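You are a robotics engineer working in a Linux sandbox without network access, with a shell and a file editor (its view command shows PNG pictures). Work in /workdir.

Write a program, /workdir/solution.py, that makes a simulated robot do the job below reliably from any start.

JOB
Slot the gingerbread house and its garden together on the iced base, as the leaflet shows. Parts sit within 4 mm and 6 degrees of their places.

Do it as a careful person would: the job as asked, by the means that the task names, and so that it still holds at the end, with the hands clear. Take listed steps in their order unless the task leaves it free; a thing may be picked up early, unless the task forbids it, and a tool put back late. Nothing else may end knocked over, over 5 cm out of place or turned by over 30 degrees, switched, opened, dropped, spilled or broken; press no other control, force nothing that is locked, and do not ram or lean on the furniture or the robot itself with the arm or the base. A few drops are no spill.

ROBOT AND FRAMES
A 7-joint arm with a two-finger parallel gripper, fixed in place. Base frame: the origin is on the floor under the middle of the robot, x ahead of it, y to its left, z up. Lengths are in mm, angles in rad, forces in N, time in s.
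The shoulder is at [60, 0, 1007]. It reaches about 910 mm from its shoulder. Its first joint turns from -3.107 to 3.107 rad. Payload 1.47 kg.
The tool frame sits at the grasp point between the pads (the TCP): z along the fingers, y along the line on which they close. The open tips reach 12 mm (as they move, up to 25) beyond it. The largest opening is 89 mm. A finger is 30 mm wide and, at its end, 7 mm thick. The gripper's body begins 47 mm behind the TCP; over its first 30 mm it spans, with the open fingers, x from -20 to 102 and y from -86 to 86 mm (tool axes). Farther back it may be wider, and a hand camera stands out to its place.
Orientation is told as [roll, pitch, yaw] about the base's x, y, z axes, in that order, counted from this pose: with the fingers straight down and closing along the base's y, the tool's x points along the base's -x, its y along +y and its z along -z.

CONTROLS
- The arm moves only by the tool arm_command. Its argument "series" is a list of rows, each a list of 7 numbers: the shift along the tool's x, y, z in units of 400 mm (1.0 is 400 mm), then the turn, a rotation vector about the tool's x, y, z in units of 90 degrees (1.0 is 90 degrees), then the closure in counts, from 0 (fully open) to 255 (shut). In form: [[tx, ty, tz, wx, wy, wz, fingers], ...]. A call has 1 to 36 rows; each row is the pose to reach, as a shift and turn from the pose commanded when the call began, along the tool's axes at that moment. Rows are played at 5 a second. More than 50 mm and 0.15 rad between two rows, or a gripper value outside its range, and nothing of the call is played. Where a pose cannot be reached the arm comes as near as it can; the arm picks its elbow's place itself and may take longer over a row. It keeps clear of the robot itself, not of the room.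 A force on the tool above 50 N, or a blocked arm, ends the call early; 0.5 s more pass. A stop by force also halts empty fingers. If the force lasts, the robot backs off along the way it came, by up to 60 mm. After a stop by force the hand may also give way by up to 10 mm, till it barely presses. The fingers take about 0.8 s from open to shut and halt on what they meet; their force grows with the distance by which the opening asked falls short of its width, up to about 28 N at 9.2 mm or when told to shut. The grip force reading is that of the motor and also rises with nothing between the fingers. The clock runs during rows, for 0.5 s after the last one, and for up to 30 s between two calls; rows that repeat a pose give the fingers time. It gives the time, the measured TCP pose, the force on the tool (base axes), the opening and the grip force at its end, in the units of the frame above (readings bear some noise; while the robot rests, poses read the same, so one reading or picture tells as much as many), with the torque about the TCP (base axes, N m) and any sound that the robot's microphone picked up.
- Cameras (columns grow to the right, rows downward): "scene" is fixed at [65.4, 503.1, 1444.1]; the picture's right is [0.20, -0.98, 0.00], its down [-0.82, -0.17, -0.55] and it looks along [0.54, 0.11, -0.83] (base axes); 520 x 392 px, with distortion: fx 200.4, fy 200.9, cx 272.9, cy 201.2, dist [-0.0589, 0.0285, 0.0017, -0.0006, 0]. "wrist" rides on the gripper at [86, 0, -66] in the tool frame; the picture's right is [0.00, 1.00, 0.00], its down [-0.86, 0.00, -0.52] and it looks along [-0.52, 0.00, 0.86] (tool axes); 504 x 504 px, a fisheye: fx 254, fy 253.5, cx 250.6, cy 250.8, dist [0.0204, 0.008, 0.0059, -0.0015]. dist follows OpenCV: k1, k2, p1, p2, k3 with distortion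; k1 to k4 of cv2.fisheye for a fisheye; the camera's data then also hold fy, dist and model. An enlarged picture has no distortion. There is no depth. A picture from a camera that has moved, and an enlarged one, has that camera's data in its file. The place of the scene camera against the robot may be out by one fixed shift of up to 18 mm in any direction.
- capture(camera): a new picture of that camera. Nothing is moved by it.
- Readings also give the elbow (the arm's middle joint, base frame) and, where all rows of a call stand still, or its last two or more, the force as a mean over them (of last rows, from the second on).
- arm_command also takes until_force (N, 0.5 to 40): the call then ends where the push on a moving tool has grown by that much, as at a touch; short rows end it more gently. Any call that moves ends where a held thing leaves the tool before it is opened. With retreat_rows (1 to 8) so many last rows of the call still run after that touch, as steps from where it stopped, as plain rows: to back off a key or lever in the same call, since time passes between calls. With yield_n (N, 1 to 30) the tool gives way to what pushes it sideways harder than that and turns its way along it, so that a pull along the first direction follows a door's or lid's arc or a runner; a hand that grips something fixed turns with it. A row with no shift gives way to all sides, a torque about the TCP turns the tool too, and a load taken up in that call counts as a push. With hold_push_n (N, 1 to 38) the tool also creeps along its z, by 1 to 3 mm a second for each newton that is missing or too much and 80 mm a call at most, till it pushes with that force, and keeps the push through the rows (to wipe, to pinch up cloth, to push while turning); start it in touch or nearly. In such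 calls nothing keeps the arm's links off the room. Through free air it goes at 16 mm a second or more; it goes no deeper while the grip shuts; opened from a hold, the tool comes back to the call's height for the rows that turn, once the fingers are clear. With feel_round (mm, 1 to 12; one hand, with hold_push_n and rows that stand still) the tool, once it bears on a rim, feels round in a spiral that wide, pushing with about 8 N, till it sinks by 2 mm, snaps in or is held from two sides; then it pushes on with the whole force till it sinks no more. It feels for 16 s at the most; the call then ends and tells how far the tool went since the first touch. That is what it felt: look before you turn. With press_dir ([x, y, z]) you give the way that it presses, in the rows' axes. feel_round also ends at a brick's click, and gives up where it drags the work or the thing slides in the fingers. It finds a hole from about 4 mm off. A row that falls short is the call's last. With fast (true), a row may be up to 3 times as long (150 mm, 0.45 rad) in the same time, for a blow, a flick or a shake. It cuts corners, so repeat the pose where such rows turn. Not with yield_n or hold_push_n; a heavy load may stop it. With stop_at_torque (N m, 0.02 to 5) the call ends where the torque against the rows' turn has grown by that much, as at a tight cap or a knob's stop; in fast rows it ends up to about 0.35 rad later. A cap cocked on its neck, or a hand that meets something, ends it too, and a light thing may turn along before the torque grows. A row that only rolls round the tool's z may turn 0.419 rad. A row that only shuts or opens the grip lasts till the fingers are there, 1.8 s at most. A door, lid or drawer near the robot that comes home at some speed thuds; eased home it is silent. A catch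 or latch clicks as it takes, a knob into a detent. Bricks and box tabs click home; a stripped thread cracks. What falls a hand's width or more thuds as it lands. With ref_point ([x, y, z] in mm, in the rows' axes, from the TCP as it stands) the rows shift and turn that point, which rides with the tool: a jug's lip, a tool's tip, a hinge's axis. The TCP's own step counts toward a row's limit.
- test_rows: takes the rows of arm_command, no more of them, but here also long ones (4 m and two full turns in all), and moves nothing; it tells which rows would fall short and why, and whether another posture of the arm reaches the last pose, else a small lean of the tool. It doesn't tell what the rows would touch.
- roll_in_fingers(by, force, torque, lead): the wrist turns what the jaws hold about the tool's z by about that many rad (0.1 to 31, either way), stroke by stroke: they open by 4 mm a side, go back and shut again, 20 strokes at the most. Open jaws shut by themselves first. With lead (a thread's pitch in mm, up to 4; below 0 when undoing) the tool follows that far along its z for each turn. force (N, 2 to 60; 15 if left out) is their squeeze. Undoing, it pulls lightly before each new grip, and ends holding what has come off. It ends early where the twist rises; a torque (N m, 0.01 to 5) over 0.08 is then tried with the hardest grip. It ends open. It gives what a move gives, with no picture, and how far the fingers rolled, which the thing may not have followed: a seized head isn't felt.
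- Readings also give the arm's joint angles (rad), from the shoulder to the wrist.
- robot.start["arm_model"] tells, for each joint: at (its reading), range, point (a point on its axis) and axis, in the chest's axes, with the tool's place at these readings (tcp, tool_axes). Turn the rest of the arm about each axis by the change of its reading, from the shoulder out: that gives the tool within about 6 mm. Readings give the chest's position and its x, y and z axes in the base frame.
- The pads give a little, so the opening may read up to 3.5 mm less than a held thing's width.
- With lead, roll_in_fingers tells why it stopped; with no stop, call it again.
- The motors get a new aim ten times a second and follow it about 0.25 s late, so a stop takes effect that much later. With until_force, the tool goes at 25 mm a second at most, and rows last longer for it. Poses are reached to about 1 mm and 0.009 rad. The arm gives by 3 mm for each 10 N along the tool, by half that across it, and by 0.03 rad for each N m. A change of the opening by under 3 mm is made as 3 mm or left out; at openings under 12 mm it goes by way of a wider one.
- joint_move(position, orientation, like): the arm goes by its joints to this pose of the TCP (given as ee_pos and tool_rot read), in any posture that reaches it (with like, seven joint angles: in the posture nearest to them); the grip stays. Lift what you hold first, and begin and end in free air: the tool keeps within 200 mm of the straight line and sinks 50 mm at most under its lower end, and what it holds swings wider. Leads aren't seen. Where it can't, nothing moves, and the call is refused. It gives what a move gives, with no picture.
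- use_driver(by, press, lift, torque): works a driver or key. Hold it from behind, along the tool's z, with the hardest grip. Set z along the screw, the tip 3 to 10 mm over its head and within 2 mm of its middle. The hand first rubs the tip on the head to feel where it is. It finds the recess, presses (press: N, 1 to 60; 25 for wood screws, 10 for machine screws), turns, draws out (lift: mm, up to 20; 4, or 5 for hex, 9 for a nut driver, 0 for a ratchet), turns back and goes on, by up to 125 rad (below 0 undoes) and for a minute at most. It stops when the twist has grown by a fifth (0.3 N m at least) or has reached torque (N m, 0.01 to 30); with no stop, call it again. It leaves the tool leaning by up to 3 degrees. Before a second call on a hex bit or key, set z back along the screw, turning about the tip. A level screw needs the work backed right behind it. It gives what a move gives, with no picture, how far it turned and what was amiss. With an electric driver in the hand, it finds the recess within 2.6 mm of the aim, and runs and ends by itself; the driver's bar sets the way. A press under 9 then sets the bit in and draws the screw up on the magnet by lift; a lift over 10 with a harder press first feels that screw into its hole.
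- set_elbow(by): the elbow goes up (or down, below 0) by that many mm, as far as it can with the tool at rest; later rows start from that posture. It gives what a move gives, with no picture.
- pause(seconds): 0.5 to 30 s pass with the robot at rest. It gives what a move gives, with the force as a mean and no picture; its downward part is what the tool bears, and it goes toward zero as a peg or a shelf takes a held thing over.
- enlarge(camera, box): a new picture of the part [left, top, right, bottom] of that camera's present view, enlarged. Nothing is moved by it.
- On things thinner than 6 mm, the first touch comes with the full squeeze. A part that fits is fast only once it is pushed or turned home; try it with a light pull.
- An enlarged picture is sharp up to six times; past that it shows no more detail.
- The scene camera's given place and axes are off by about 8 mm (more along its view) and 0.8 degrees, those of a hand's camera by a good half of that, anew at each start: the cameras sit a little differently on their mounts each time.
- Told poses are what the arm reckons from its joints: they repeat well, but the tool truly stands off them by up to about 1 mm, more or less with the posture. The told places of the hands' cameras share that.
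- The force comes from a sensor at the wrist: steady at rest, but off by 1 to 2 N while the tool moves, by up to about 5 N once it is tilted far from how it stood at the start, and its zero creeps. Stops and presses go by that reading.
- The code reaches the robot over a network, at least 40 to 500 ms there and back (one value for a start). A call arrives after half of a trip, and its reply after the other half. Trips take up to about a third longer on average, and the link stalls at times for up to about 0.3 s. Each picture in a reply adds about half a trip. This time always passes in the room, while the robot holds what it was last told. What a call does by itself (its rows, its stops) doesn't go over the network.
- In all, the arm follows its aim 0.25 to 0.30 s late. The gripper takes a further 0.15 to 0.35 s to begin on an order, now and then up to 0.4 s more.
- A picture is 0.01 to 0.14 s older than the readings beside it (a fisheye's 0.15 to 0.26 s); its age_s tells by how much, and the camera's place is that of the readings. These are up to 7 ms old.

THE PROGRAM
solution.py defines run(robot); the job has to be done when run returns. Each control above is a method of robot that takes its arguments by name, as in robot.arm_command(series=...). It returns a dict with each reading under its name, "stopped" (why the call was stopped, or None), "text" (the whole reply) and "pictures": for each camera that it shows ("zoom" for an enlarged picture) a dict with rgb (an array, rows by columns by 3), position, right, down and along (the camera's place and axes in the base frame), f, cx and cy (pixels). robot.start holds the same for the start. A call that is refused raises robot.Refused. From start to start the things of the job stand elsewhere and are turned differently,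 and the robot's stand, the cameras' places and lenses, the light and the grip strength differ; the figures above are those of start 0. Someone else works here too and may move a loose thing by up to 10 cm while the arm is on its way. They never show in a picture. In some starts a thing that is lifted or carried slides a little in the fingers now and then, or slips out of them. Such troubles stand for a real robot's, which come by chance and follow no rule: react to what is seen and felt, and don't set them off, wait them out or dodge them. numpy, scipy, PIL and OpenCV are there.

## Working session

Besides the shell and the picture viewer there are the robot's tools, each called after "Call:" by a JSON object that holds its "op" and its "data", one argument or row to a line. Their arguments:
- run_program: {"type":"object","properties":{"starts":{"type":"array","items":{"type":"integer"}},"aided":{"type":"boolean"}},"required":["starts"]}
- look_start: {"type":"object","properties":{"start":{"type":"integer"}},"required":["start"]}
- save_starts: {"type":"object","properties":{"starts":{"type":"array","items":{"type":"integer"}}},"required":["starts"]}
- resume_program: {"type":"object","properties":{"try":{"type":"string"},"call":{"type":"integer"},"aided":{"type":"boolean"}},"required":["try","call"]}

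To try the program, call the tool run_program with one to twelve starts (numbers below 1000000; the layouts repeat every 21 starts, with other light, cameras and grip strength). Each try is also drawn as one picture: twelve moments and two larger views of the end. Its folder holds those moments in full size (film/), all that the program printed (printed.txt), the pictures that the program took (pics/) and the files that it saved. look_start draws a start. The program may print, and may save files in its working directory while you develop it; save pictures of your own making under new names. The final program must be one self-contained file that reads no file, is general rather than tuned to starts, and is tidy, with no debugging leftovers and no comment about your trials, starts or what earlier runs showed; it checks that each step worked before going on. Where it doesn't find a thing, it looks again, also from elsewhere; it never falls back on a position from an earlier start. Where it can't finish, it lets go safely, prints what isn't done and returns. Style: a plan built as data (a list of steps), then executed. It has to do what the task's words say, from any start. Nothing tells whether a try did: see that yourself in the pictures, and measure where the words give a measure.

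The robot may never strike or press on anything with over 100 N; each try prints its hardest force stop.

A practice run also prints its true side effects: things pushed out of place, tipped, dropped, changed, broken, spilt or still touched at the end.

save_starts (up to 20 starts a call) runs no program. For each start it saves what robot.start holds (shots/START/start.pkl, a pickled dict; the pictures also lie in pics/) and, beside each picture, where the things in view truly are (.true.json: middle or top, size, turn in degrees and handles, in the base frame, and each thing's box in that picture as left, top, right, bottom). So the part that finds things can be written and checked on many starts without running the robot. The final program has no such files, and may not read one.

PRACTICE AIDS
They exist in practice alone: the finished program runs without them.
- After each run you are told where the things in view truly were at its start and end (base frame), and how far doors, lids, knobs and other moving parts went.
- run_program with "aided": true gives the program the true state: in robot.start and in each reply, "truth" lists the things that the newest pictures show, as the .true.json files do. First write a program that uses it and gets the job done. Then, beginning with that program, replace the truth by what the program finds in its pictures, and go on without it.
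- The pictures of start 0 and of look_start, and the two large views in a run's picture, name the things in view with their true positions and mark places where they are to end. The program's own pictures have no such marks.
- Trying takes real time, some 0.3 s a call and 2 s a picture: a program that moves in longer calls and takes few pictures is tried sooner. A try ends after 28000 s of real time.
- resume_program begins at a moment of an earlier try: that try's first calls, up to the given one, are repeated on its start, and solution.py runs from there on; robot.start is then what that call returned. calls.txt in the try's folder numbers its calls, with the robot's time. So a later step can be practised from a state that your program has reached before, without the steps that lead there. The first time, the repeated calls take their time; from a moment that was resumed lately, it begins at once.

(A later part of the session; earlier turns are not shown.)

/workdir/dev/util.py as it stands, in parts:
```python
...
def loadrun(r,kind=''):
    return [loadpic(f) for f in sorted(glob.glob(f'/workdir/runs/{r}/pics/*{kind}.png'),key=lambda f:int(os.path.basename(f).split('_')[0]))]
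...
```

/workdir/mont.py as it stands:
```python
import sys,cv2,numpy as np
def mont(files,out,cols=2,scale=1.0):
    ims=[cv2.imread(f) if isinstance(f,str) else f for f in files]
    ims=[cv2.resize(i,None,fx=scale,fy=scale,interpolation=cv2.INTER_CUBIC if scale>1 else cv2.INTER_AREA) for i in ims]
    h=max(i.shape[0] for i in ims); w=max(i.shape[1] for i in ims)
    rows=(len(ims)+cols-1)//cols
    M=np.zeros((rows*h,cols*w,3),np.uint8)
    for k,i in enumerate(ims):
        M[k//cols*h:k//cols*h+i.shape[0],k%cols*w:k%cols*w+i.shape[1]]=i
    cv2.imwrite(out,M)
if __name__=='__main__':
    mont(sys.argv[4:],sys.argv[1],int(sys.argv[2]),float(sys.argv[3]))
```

View /workdir/v/a.png

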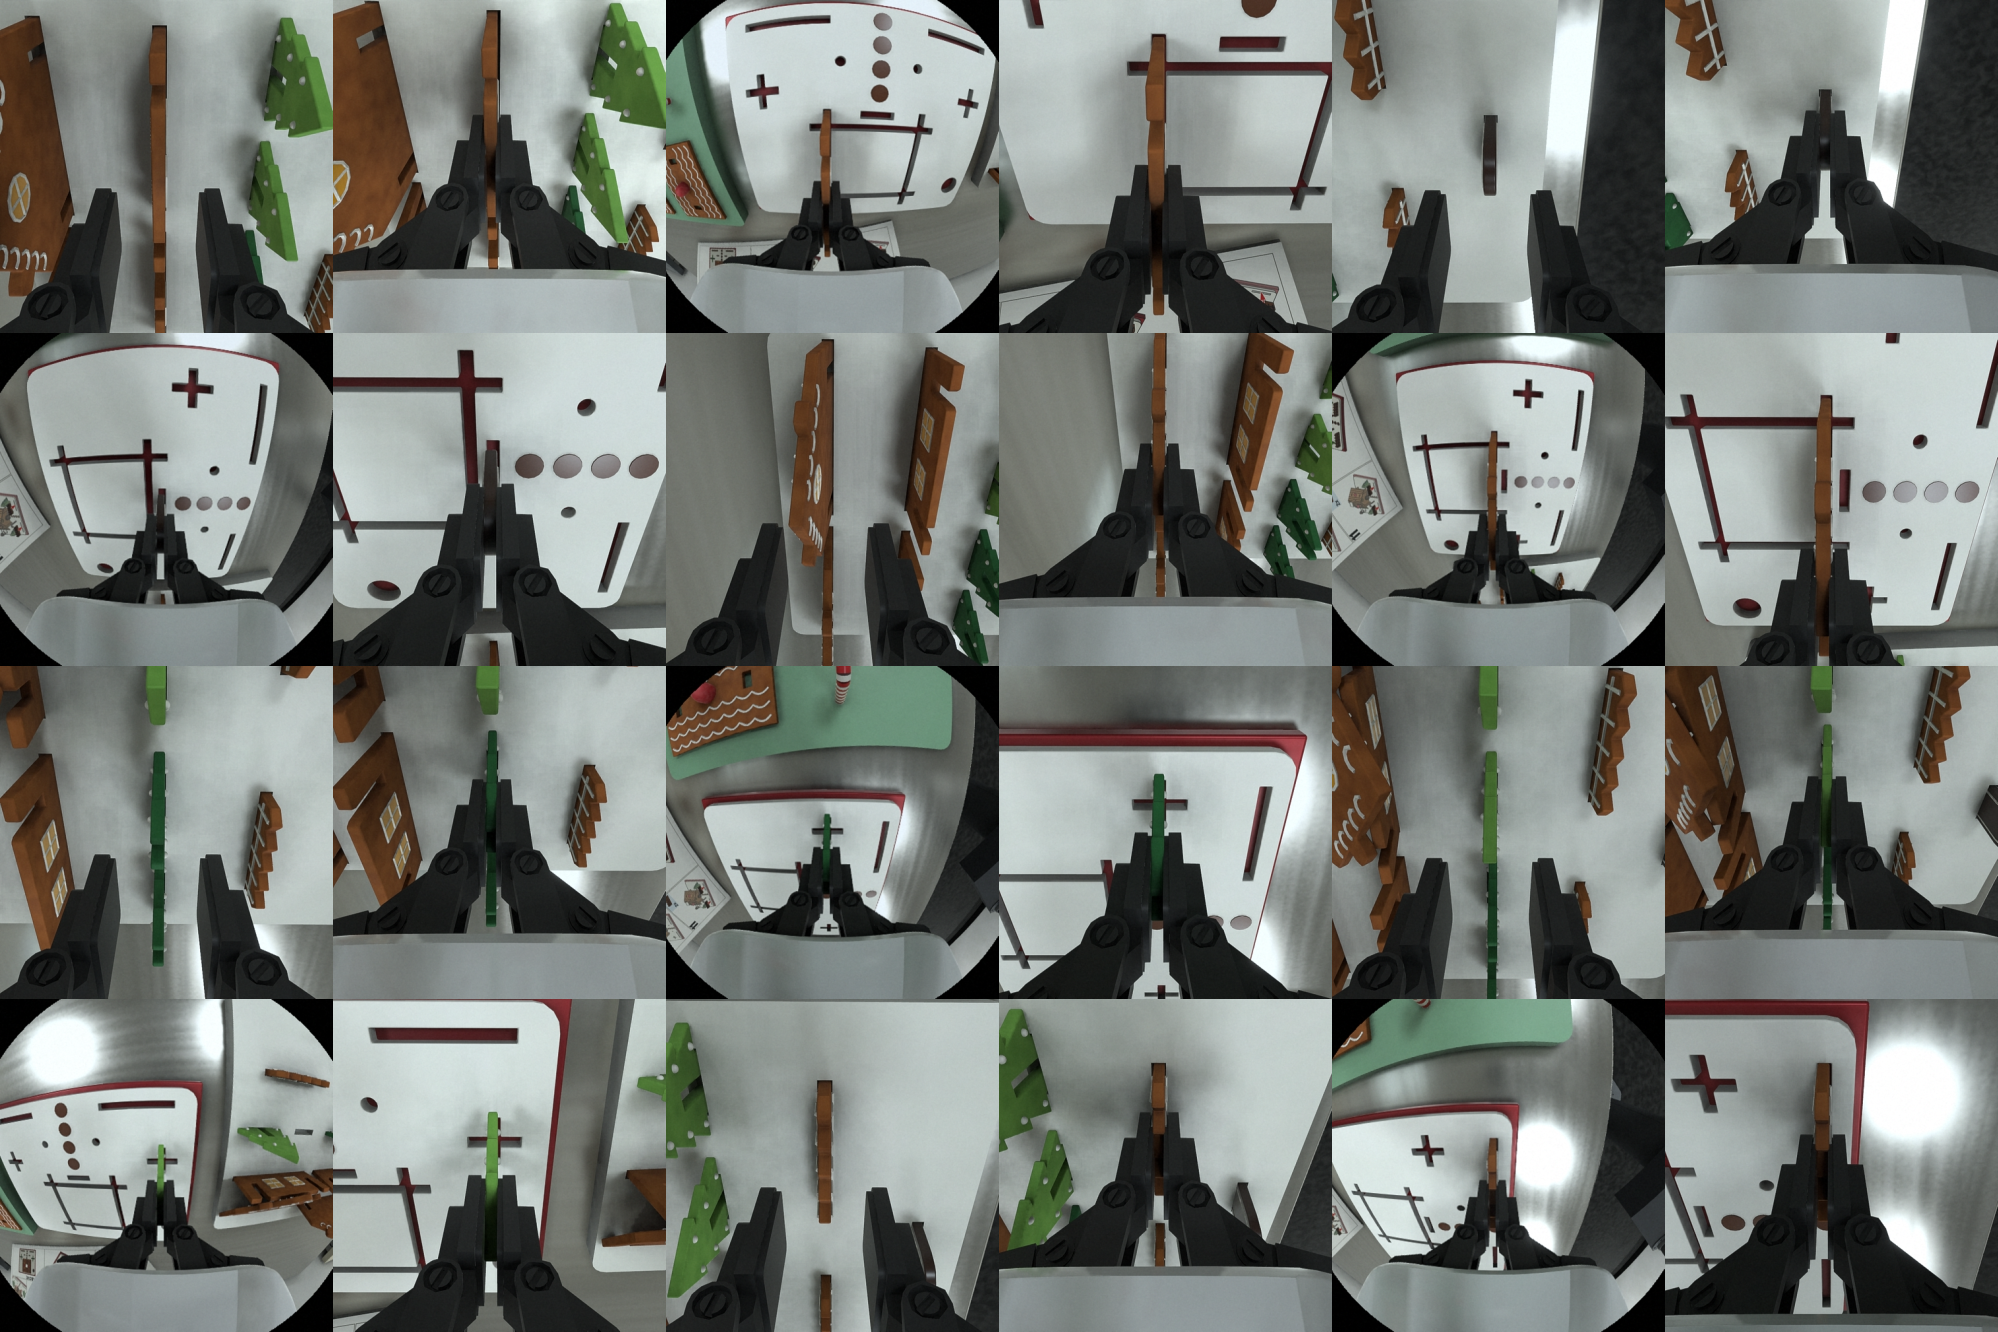

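View /workdir/v/b.png

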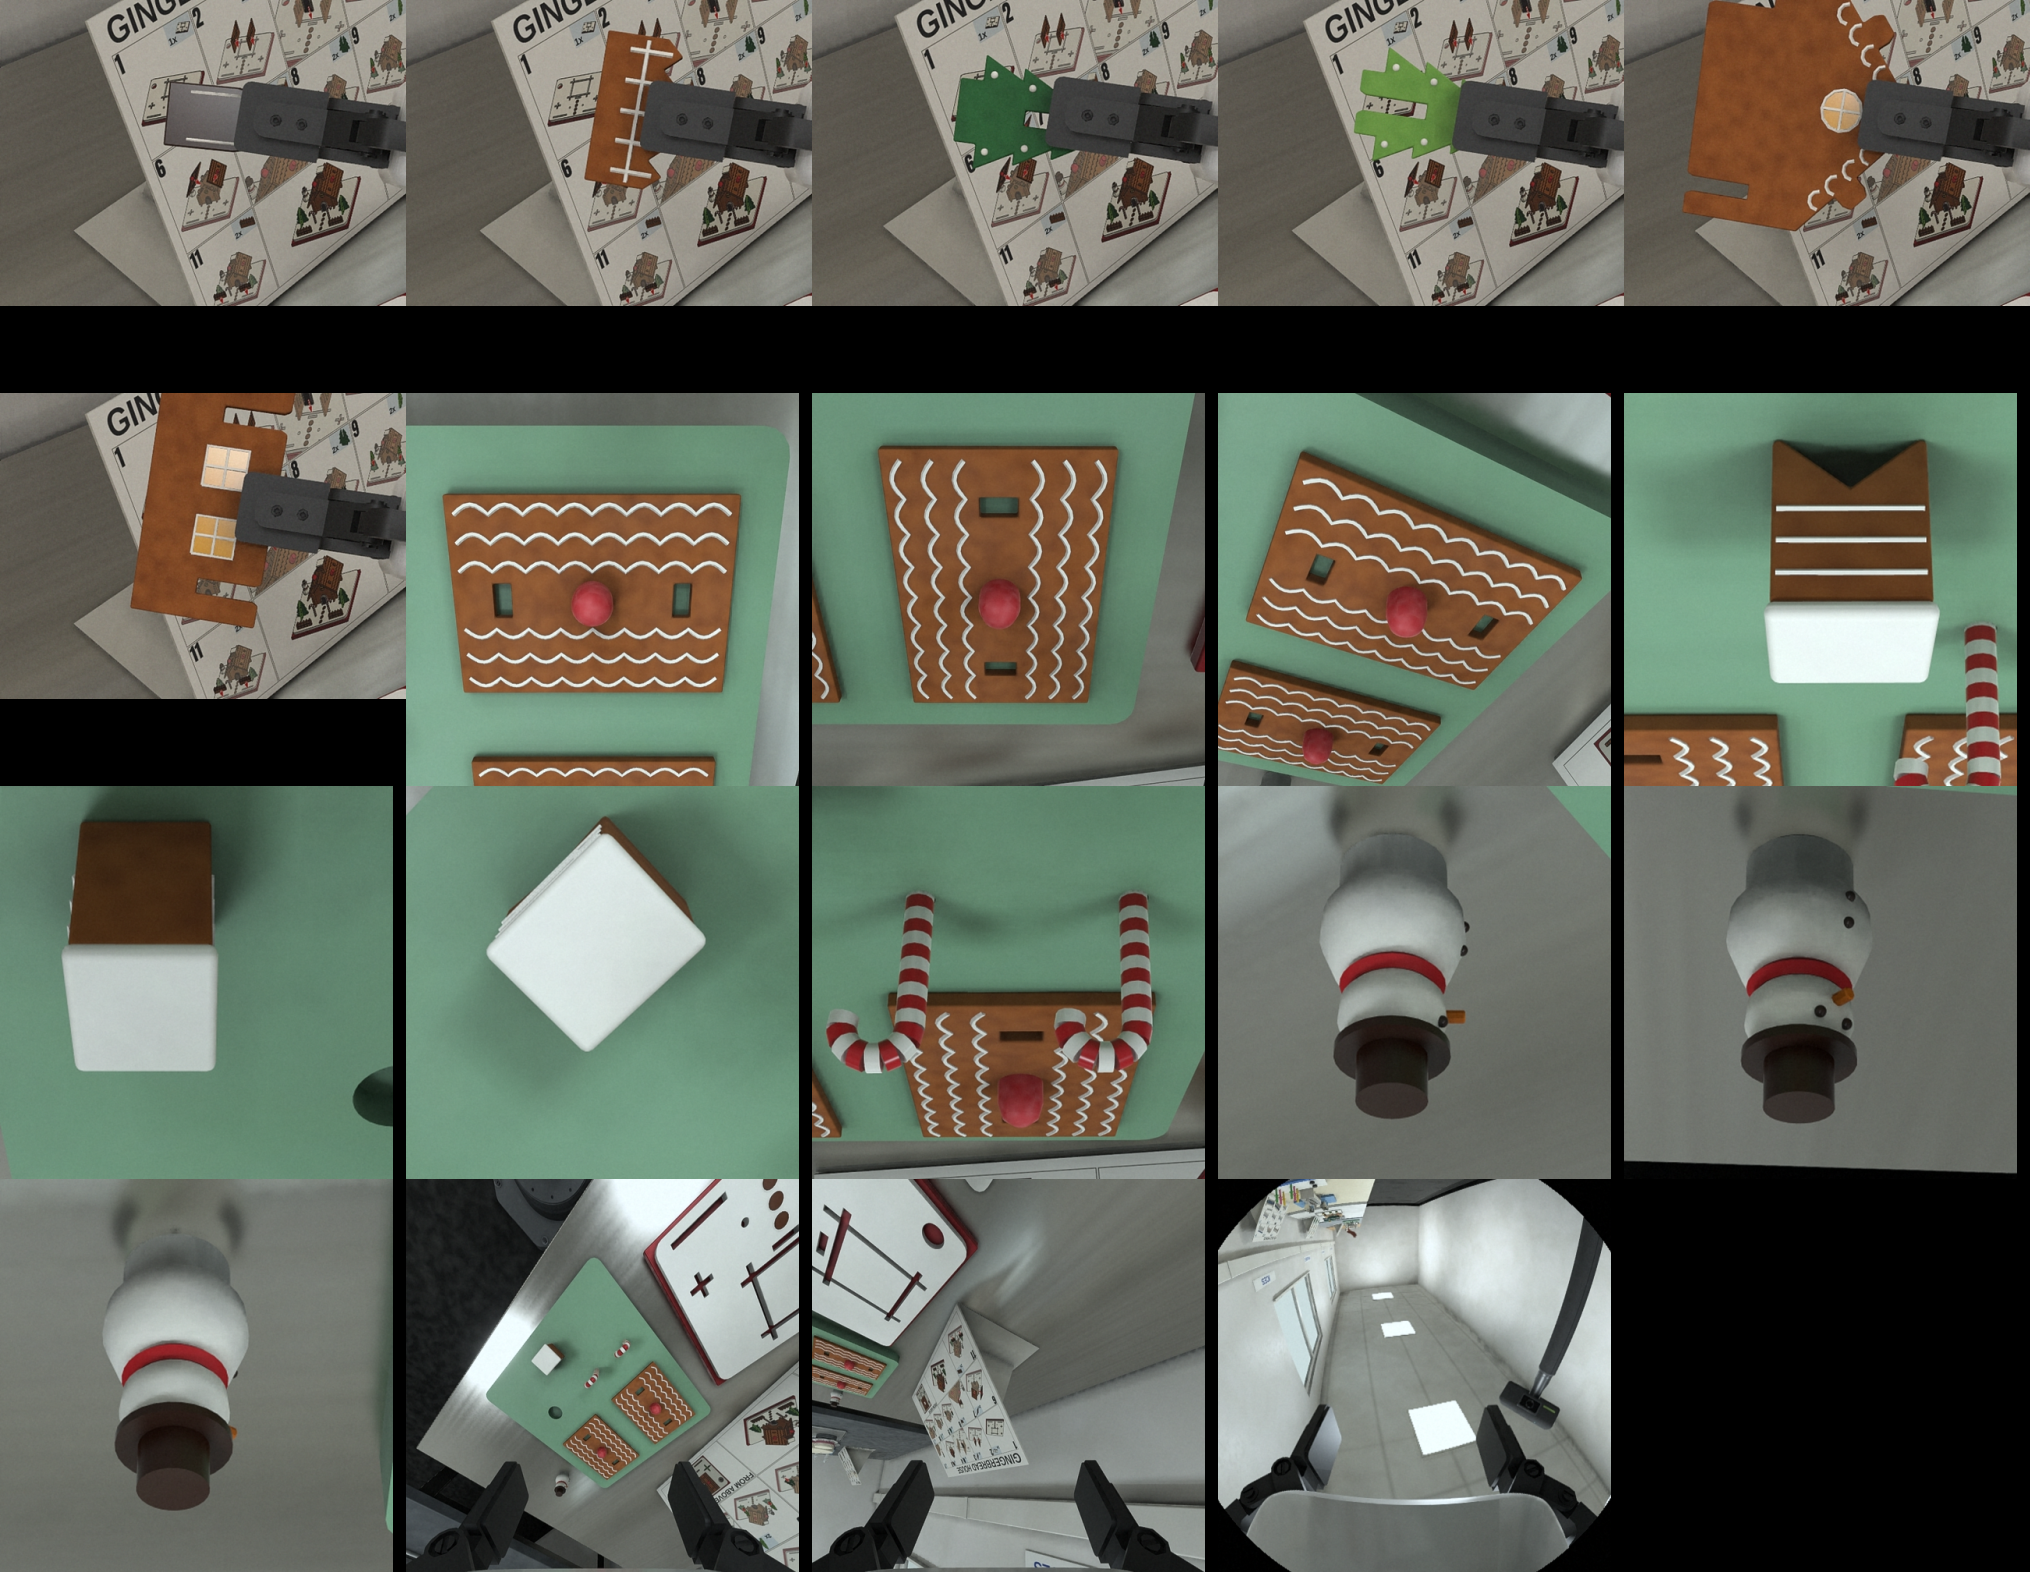

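```bash
mkdir -p /workdir/src; cd /workdir/src
cat > 00_head.py <<'EOF'
"""Builds the gingerbread house and its garden on the iced base, in the leaflet's order.

Every thing is known by its shape. It is found by its colours, and its pose is then measured by
fitting its outline to the pictures. Lengths are in mm, angles in rad, poses are 4 x 4 matrices.
"""

from collections import namedtuple
from functools import lru_cache
from itertools import product

import cv2
import numpy as np
from scipy.ndimage import gaussian_filter1d, uniform_filter1d
from scipy.spatial.transform import Rotation

X, Y, Z = np.eye(3)
DEG = np.pi / 180


# ---------------------------------------------------------------------------------------------
# Poses
# ---------------------------------------------------------------------------------------------

def unit(v):
    v = np.asarray(v, float)
    return v / (np.linalg.norm(v, axis=-1, keepdims=True) + 1e-12)


def pose(rotation=np.eye(3), position=(0, 0, 0)):
    T = np.eye(4)
    T[:3, :3], T[:3, 3] = rotation, position
    return T


def shift(x=0.0, y=0.0, z=0.0):
    return pose(position=(x, y, z))


def turn(axis, angle):
    return pose(Rotation.from_rotvec(np.multiply(axis, angle)).as_matrix())


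def spot(x, y, z=0.0, yaw=0.0):
    return shift(x, y, z) @ turn(Z, yaw)


def inverse(T):
    return pose(T[:3, :3].T, -T[:3, :3].T @ T[:3, 3])


def twist(step):
    """The pose given by a shift and a rotation vector."""
    return pose(Rotation.from_rotvec(step[3:]).as_matrix(), step[:3])


def between(A, B):
    """The shift and the rotation vector from A to B, in A's axes."""
    T = inverse(A) @ B
    return np.r_[T[:3, 3], Rotation.from_matrix(T[:3, :3]).as_rotvec()]


def apart(A, B):
    """The distance and the angle between two poses."""
    step = between(A, B)
    return np.linalg.norm(step[:3]), np.linalg.norm(step[3:])


def carry(T, points):
    return np.asarray(points, float) @ T[:3, :3].T + T[:3, 3]


def bearing(v):
    return np.arctan2(v[1], v[0])


def wrap(angle):
    return (angle + np.pi) % (2 * np.pi) - np.pi


def ramp(value, low, high):
    return np.clip((value - low) / (high - low), 0, 1)


class Frame:
    """A pose that rides on another one."""

    def __init__(self, local, parent=None):
        self.local, self.parent = local, parent

    @property
    def pose(self):
        return self.local if self.parent is None else self.parent.pose @ self.local

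    @property
    def position(self):
        return self.pose[:3, 3]

    def put(self, T, parent=None):
        self.local, self.parent = (T if parent is None else inverse(parent.pose) @ T), parent

    def rides_on(self, frame):
        return self is frame or (self.parent is not None and self.parent.rides_on(frame))


class Body(Frame):
    """A thing of known shape."""

    def __init__(self, name, shape, local, parent=None):
        super().__init__(local, parent)
        self.name, self.shape = name, shape


EOF
cat > 10_solids.py <<'EOF'
# ---------------------------------------------------------------------------------------------
# Solids
# ---------------------------------------------------------------------------------------------

Edges = namedtuple("Edges", "points tangents left right colours")


class Region:
    """The signed distance to a flat outline with holes."""

    def __init__(self, outline, holes=()):
        outline = np.array(outline, float)
        self.cell = max(0.2, np.ptp(outline, axis=0).max() / 700)
        self.low, self.high = outline.min(0) - 20, outline.max(0) + 20
        mask = np.zeros(np.ceil((self.high - self.low) / self.cell).astype(int)[::-1] + 1, np.uint8)
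        for fill, loop in [(1, outline)] + [(0, hole) for hole in holes]:
            corners = np.round((np.array(loop) - self.low) / self.cell * 16).astype(np.int32)
            cv2.fillPoly(mask, [corners], fill, shift=4)
        outside, inside = (cv2.distanceTransform(m, cv2.DIST_L2, 0) for m in (1 - mask, mask))
        self.field = (outside - inside) * self.cell

    def distance(self, u, v):
        near_u, near_v = np.clip(u, self.low[0], self.high[0]), np.clip(v, self.low[1], self.high[1])
        column = ((near_u - self.low[0]) / self.cell + 0.5).astype(int)
        row = ((near_v - self.low[1]) / self.cell + 0.5).astype(int)
        return self.field[row, column] + np.hypot(u - near_u, v - near_v)


def loft_edges(rings, colours, spacing, caps=None):
    """Points along the edges of the skin over a stack of rings, with the normals on both sides."""
    onward = np.roll(rings, -1, 1)
    faces = unit(np.cross(onward[:-1] - rings[1:], onward[1:] - rings[:-1]))
    if caps is None:
        caps = unit([-np.cross(rings[0], onward[0]).sum(0), np.cross(rings[-1], onward[-1]).sum(0)])
    bands = np.concatenate([np.broadcast_to(caps[0], faces[:1].shape), faces,
                            np.broadcast_to(caps[1], faces[:1].shape)])
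    colours = np.broadcast_to(colours, len(rings))[:, None].repeat(rings.shape[1], 1)
    around, along = (rings, onward, bands[:-1], bands[1:]), (rings[:-1], rings[1:], np.roll(faces, 1, 1), faces)
    start, end, left, right = (np.r_[a.reshape(-1, 3), b.reshape(-1, 3)] for a, b in zip(around, along))
    colours = np.r_[colours.ravel(), colours[:-1].ravel()]
    counts = np.ceil(np.linalg.norm(end - start, axis=1) / spacing).astype(int)
    edge = np.repeat(np.arange(len(counts)), counts)
    share = (np.arange(len(edge)) - (np.cumsum(counts) - counts)[edge] + 0.5) / counts[edge]
    points = start[edge] + share[:, None] * (end - start)[edge]
    return Edges(points, unit(end - start)[edge], left[edge], right[edge], colours[edge])


def joined(edge_sets):
    return Edges(*(np.concatenate(field) for field in zip(*edge_sets)))


def counterclockwise(loop):
    loop = np.array(loop, float)
    onward = np.roll(loop, -1, 0)
    return loop if (loop[:, 0] * onward[:, 1] - loop[:, 1] * onward[:, 0]).sum() > 0 else loop[::-1]


class Solid:
    """A piece of a shape: its edges, and the signed distance to it."""

    def __init__(self, colour, edges, field, frame):
        self.colour, self.field, self.frame, self.back = colour, field, frame, inverse(frame)
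        self.low, self.high = edges.points.min(0) - 1, edges.points.max(0) + 1
        self.edges = Edges(carry(frame, edges.points), *(v @ frame[:3, :3].T for v in edges[1:4]), edges.colours)

    def distance(self, points):
        return self.field(carry(self.back, points))

    def hit(self, origin, rays, margin):
        """How far each ray goes till it comes within the margin of the solid."""
        origin, rays = carry(self.back, origin), rays @ self.frame[:3, :3] + 1e-9
        a, b = (self.low - margin - origin) / rays, (self.high + margin - origin) / rays
        enter, leave = np.maximum(np.minimum(a, b).max(1), 0), np.maximum(a, b).min(1)
        depth, through = np.full(len(rays), np.inf), np.flatnonzero(leave > enter)
        if len(through):
            steps = np.linspace(enter[through], leave[through], 40, axis=1)
            inside = self.field(origin + steps[..., None] * rays[through, None]) < margin
            depth[through] = np.where(inside, steps, np.inf).min(1)
        return depth


def prism(colour, outline, bottom, top, holes=(), frame=np.eye(4), spacing=1.5):
    region = Region(outline, holes)

    def field(p):
        across, along = region.distance(p[..., 0], p[..., 1]), np.maximum(bottom - p[..., 2], p[..., 2] - top)
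        return np.hypot(np.maximum(across, 0), np.maximum(along, 0)) + np.minimum(np.maximum(across, along), 0)

    loops = [counterclockwise(outline)] + [counterclockwise(hole)[::-1] for hole in holes]
    rings = [np.array([np.c_[loop, np.full(len(loop), z)] for z in (bottom, top)]) for loop in loops]
    return Solid(colour, joined(loft_edges(r, colour, spacing, (-Z, Z)) for r in rings), field, frame)


def lathe(colour, profile, frame=np.eye(4), sides=24, spacing=2.0):
    """The solid swept by a profile of (radius, height), listed from the bottom up."""
    region = Region(mirrored(profile))
    rings = np.array([np.c_[circle(r, count=sides), np.full(sides, z)] for r, z in profile])
    return Solid(colour, loft_edges(rings, colour, spacing),
                 lambda p: region.distance(np.hypot(p[..., 0], p[..., 1]), p[..., 2]), frame)


def tube(colours, path, radius, frame, sides=16):
    """A round rod along a flat path."""
    path = np.array(path, float)
    region = Region(np.r_[path, path[::-1]])
    heading = unit(np.gradient(path, axis=0))
    across = np.c_[-heading[:, 1], heading[:, 0], np.zeros(len(path))]
    section = circle(radius, count=sides)
    rings = np.c_[path, np.zeros(len(path))][:, None] + section[:, :1] * across[:, None] + section[:, 1:] * Z
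    return Solid(colours[0], loft_edges(rings, colours, 2.0),
                 lambda p: np.hypot(np.maximum(region.distance(p[..., 0], p[..., 1]), 0), p[..., 2]) - radius, frame)


def circle(radius, x=0.0, y=0.0, count=24, first=0.0, last=None):
    angles = np.linspace(0, 2 * np.pi, count, endpoint=False) if last is None else np.linspace(first, last, count)
    return np.c_[x + radius * np.cos(angles), y + radius * np.sin(angles)]


def rectangle(length, width, x=0.0, y=0.0, corner=0.0):
    return np.concatenate([
        circle(corner, x + sx * (length / 2 - corner), y + sy * (width / 2 - corner),
               5 if corner else 1, k * np.pi / 2, (k + 1) * np.pi / 2)
        for k, (sx, sy) in enumerate([(1, 1), (-1, 1), (-1, -1), (1, -1)])])


def mirrored(half):
    """The whole outline from its right half, listed from the bottom up."""
    half = np.array(half, float)
    return np.r_[half, half[half[:, 0] > 0][::-1] * (-1, 1)]


class Shape:
    """A union of solids."""

    def __init__(self, *solids):
        self.solids = solids
        edges = joined(solid.edges for solid in solids)
        self.edges = Edges(*(field[self.distance(edges.points) > -0.7] for field in edges))
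        _, sparse = np.unique(np.round(self.edges.points / 3), axis=0, return_index=True)
        self.points = self.edges.points[sparse]
        self.centre = (self.points.min(0) + self.points.max(0)) / 2
        self.radius = np.linalg.norm(self.points - self.centre, axis=1).max()

    def distance(self, points):
        return np.min([solid.distance(points) for solid in self.solids], 0)


EOF
cd /workdir; python3 - <<'EOF'
import sys; sys.path.insert(0,'dev')
from util import *
L=loadrun('004_start0'); print(len(L))
mont([l['rgb'][...,::-1].copy() for l in L],'v/a.png',7,0.55)
print(json.load(open('shots/0/pics/000_scene.true.json')))
EOF
```

```text
53
{'time_s': 0.0, 'things': [{'name': 'iced house base', 'centre': [436.0, 403.0, 750.0], 'size': [280.0, 230.0, 21.0], 'yaw': -50.0, 'tilt': 0, 'foot_top_z': [740.0, 761.0], 'box': [269, 186, 365, 267]}, {'name': 'gingerbread side wall', 'centre': [181.0, 676.0, 780.0], 'size': [112.0, 6.0, 62.0], 'yaw': -47.0, 'tilt': 0, 'foot_top_z': [749.0, 811.0], 'box': [204, 259, 241, 283]}, {'name': 'gingerbread gable', 'centre': [225.0, 717.0, 803.0], 'size': [120.0, 6.0, 108.0], 'yaw': -47.0, 'tilt': 0, 'foot_top_z': [749.0, 857.0], 'box': [196, 242, 234, 268]}, {'name': 'dark tree half', 'centre': [114.0, 660.0, 782.0], 'size': [54.0, 6.0, 66.0], 'yaw': -47.0, 'tilt': 0, 'foot_top_z': [749.0, 815.0], 'box': [214, 291, 231, 303]}, {'name': 'light tree half', 'centre': [205.0, 562.0, 787.0], 'size': [54.0, 6.0, 76.0], 'yaw': -47.0, 'tilt': 0, 'foot_top_z': [749.0, 825.0], 'box': [253, 267, 269, 279]}, {'name': 'gingerbread fence', 'centre': [93.0, 595.0, 767.0], 'size': [70.0, 6.0, 36.0], 'yaw': -47.0, 'tilt': 0, 'foot_top_z': [749.0, 785.0], 'box': [229, 301, 253, 317]}, {'name': 'gingerbread roof panel', 'centre': [646.0, 259.0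, 772.0], 'size': [90.0, 124.0, 24.0], 'yaw': -46.0, 'tilt': 0, 'foot_top_z': [760.0, 784.0], 'box': [337, 168, 374, 198]}, {'name': 'candy cane', 'centre': [550.0, 196.0, 782.0], 'size': [28.0, 8.0, 66.0], 'yaw': -46.0, 'tilt': 2, 'foot_top_z': [748.0, 816.0], 'box': [369, 196, 379, 206]}, {'name': 'gingerbread side wall', 'centre': [271.0, 580.0, 780.0], 'size': [112.0, 6.0, 62.0], 'yaw': -47.0, 'tilt': 0, 'foot_top_z': [749.0, 811.0], 'box': [244, 239, 275, 262]}, {'name': 'gingerbread gable', 'centre': [314.0, 621.0, 803.0], 'size': [120.0, 6.0, 108.0], 'yaw': -47.0, 'tilt': 0, 'foot_top_z': [749.0, 857.0], 'box': [235, 223, 267, 248]}, {'name': 'dark tree half', 'centre': [159.0, 612.0, 782.0], 'size': [54.0, 6.0, 66.0], 'yaw': -47.0, 'tilt': 0, 'foot_top_z': [749.0, 815.0], 'box': [234, 278, 250, 290]}, {'name': 'light tree half', 'centre': [250.0, 514.0, 787.0], 'size': [54.0, 6.0, 76.0], 'yaw': -47.0, 'tilt': 0, 'foot_top_z': [749.0, 825.0], 'box': [271, 256, 286, 268]}, {'name': 'gingerbread fence', 'centre': [183.0, 498.0, 767.0], 'size': [70.0, 6.0, 36.0], 'yaw': -47.0, 'tilt': 0, 'foot_top_z': [749.0, 785.0], 'box': [269, 277, 290, 292]}, {'name': 'gingerbread roof panel', 'centre': [736.0, 167.0, 772.0], 'size': [90.0, 124.0, 24.0], 'yaw': -46.0, 'tilt': 0, 'foot_top_z': [760.0, 784.0], 'box': [358, 158, 393, 185]}, {'name': 'candy cane', 'centre': [592.0, 153.0, 782.0], 'size': [28.0, 8.0, 66.0], 'yaw': -46.0, 'tilt': 2, 'foot_top_z': [748.0, 816.0], 'box': [379, 189, 389, 200]}, {'name': 'chocolate door', 'centre': [97.0, 509.0, 773.0], 'size': [30.0, 6.0, 49.0], 'yaw': -47.0, 'tilt': 0, 'foot_top_z': [749.0, 798.0], 'box': [265, 310, 275, 318]}]}
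```

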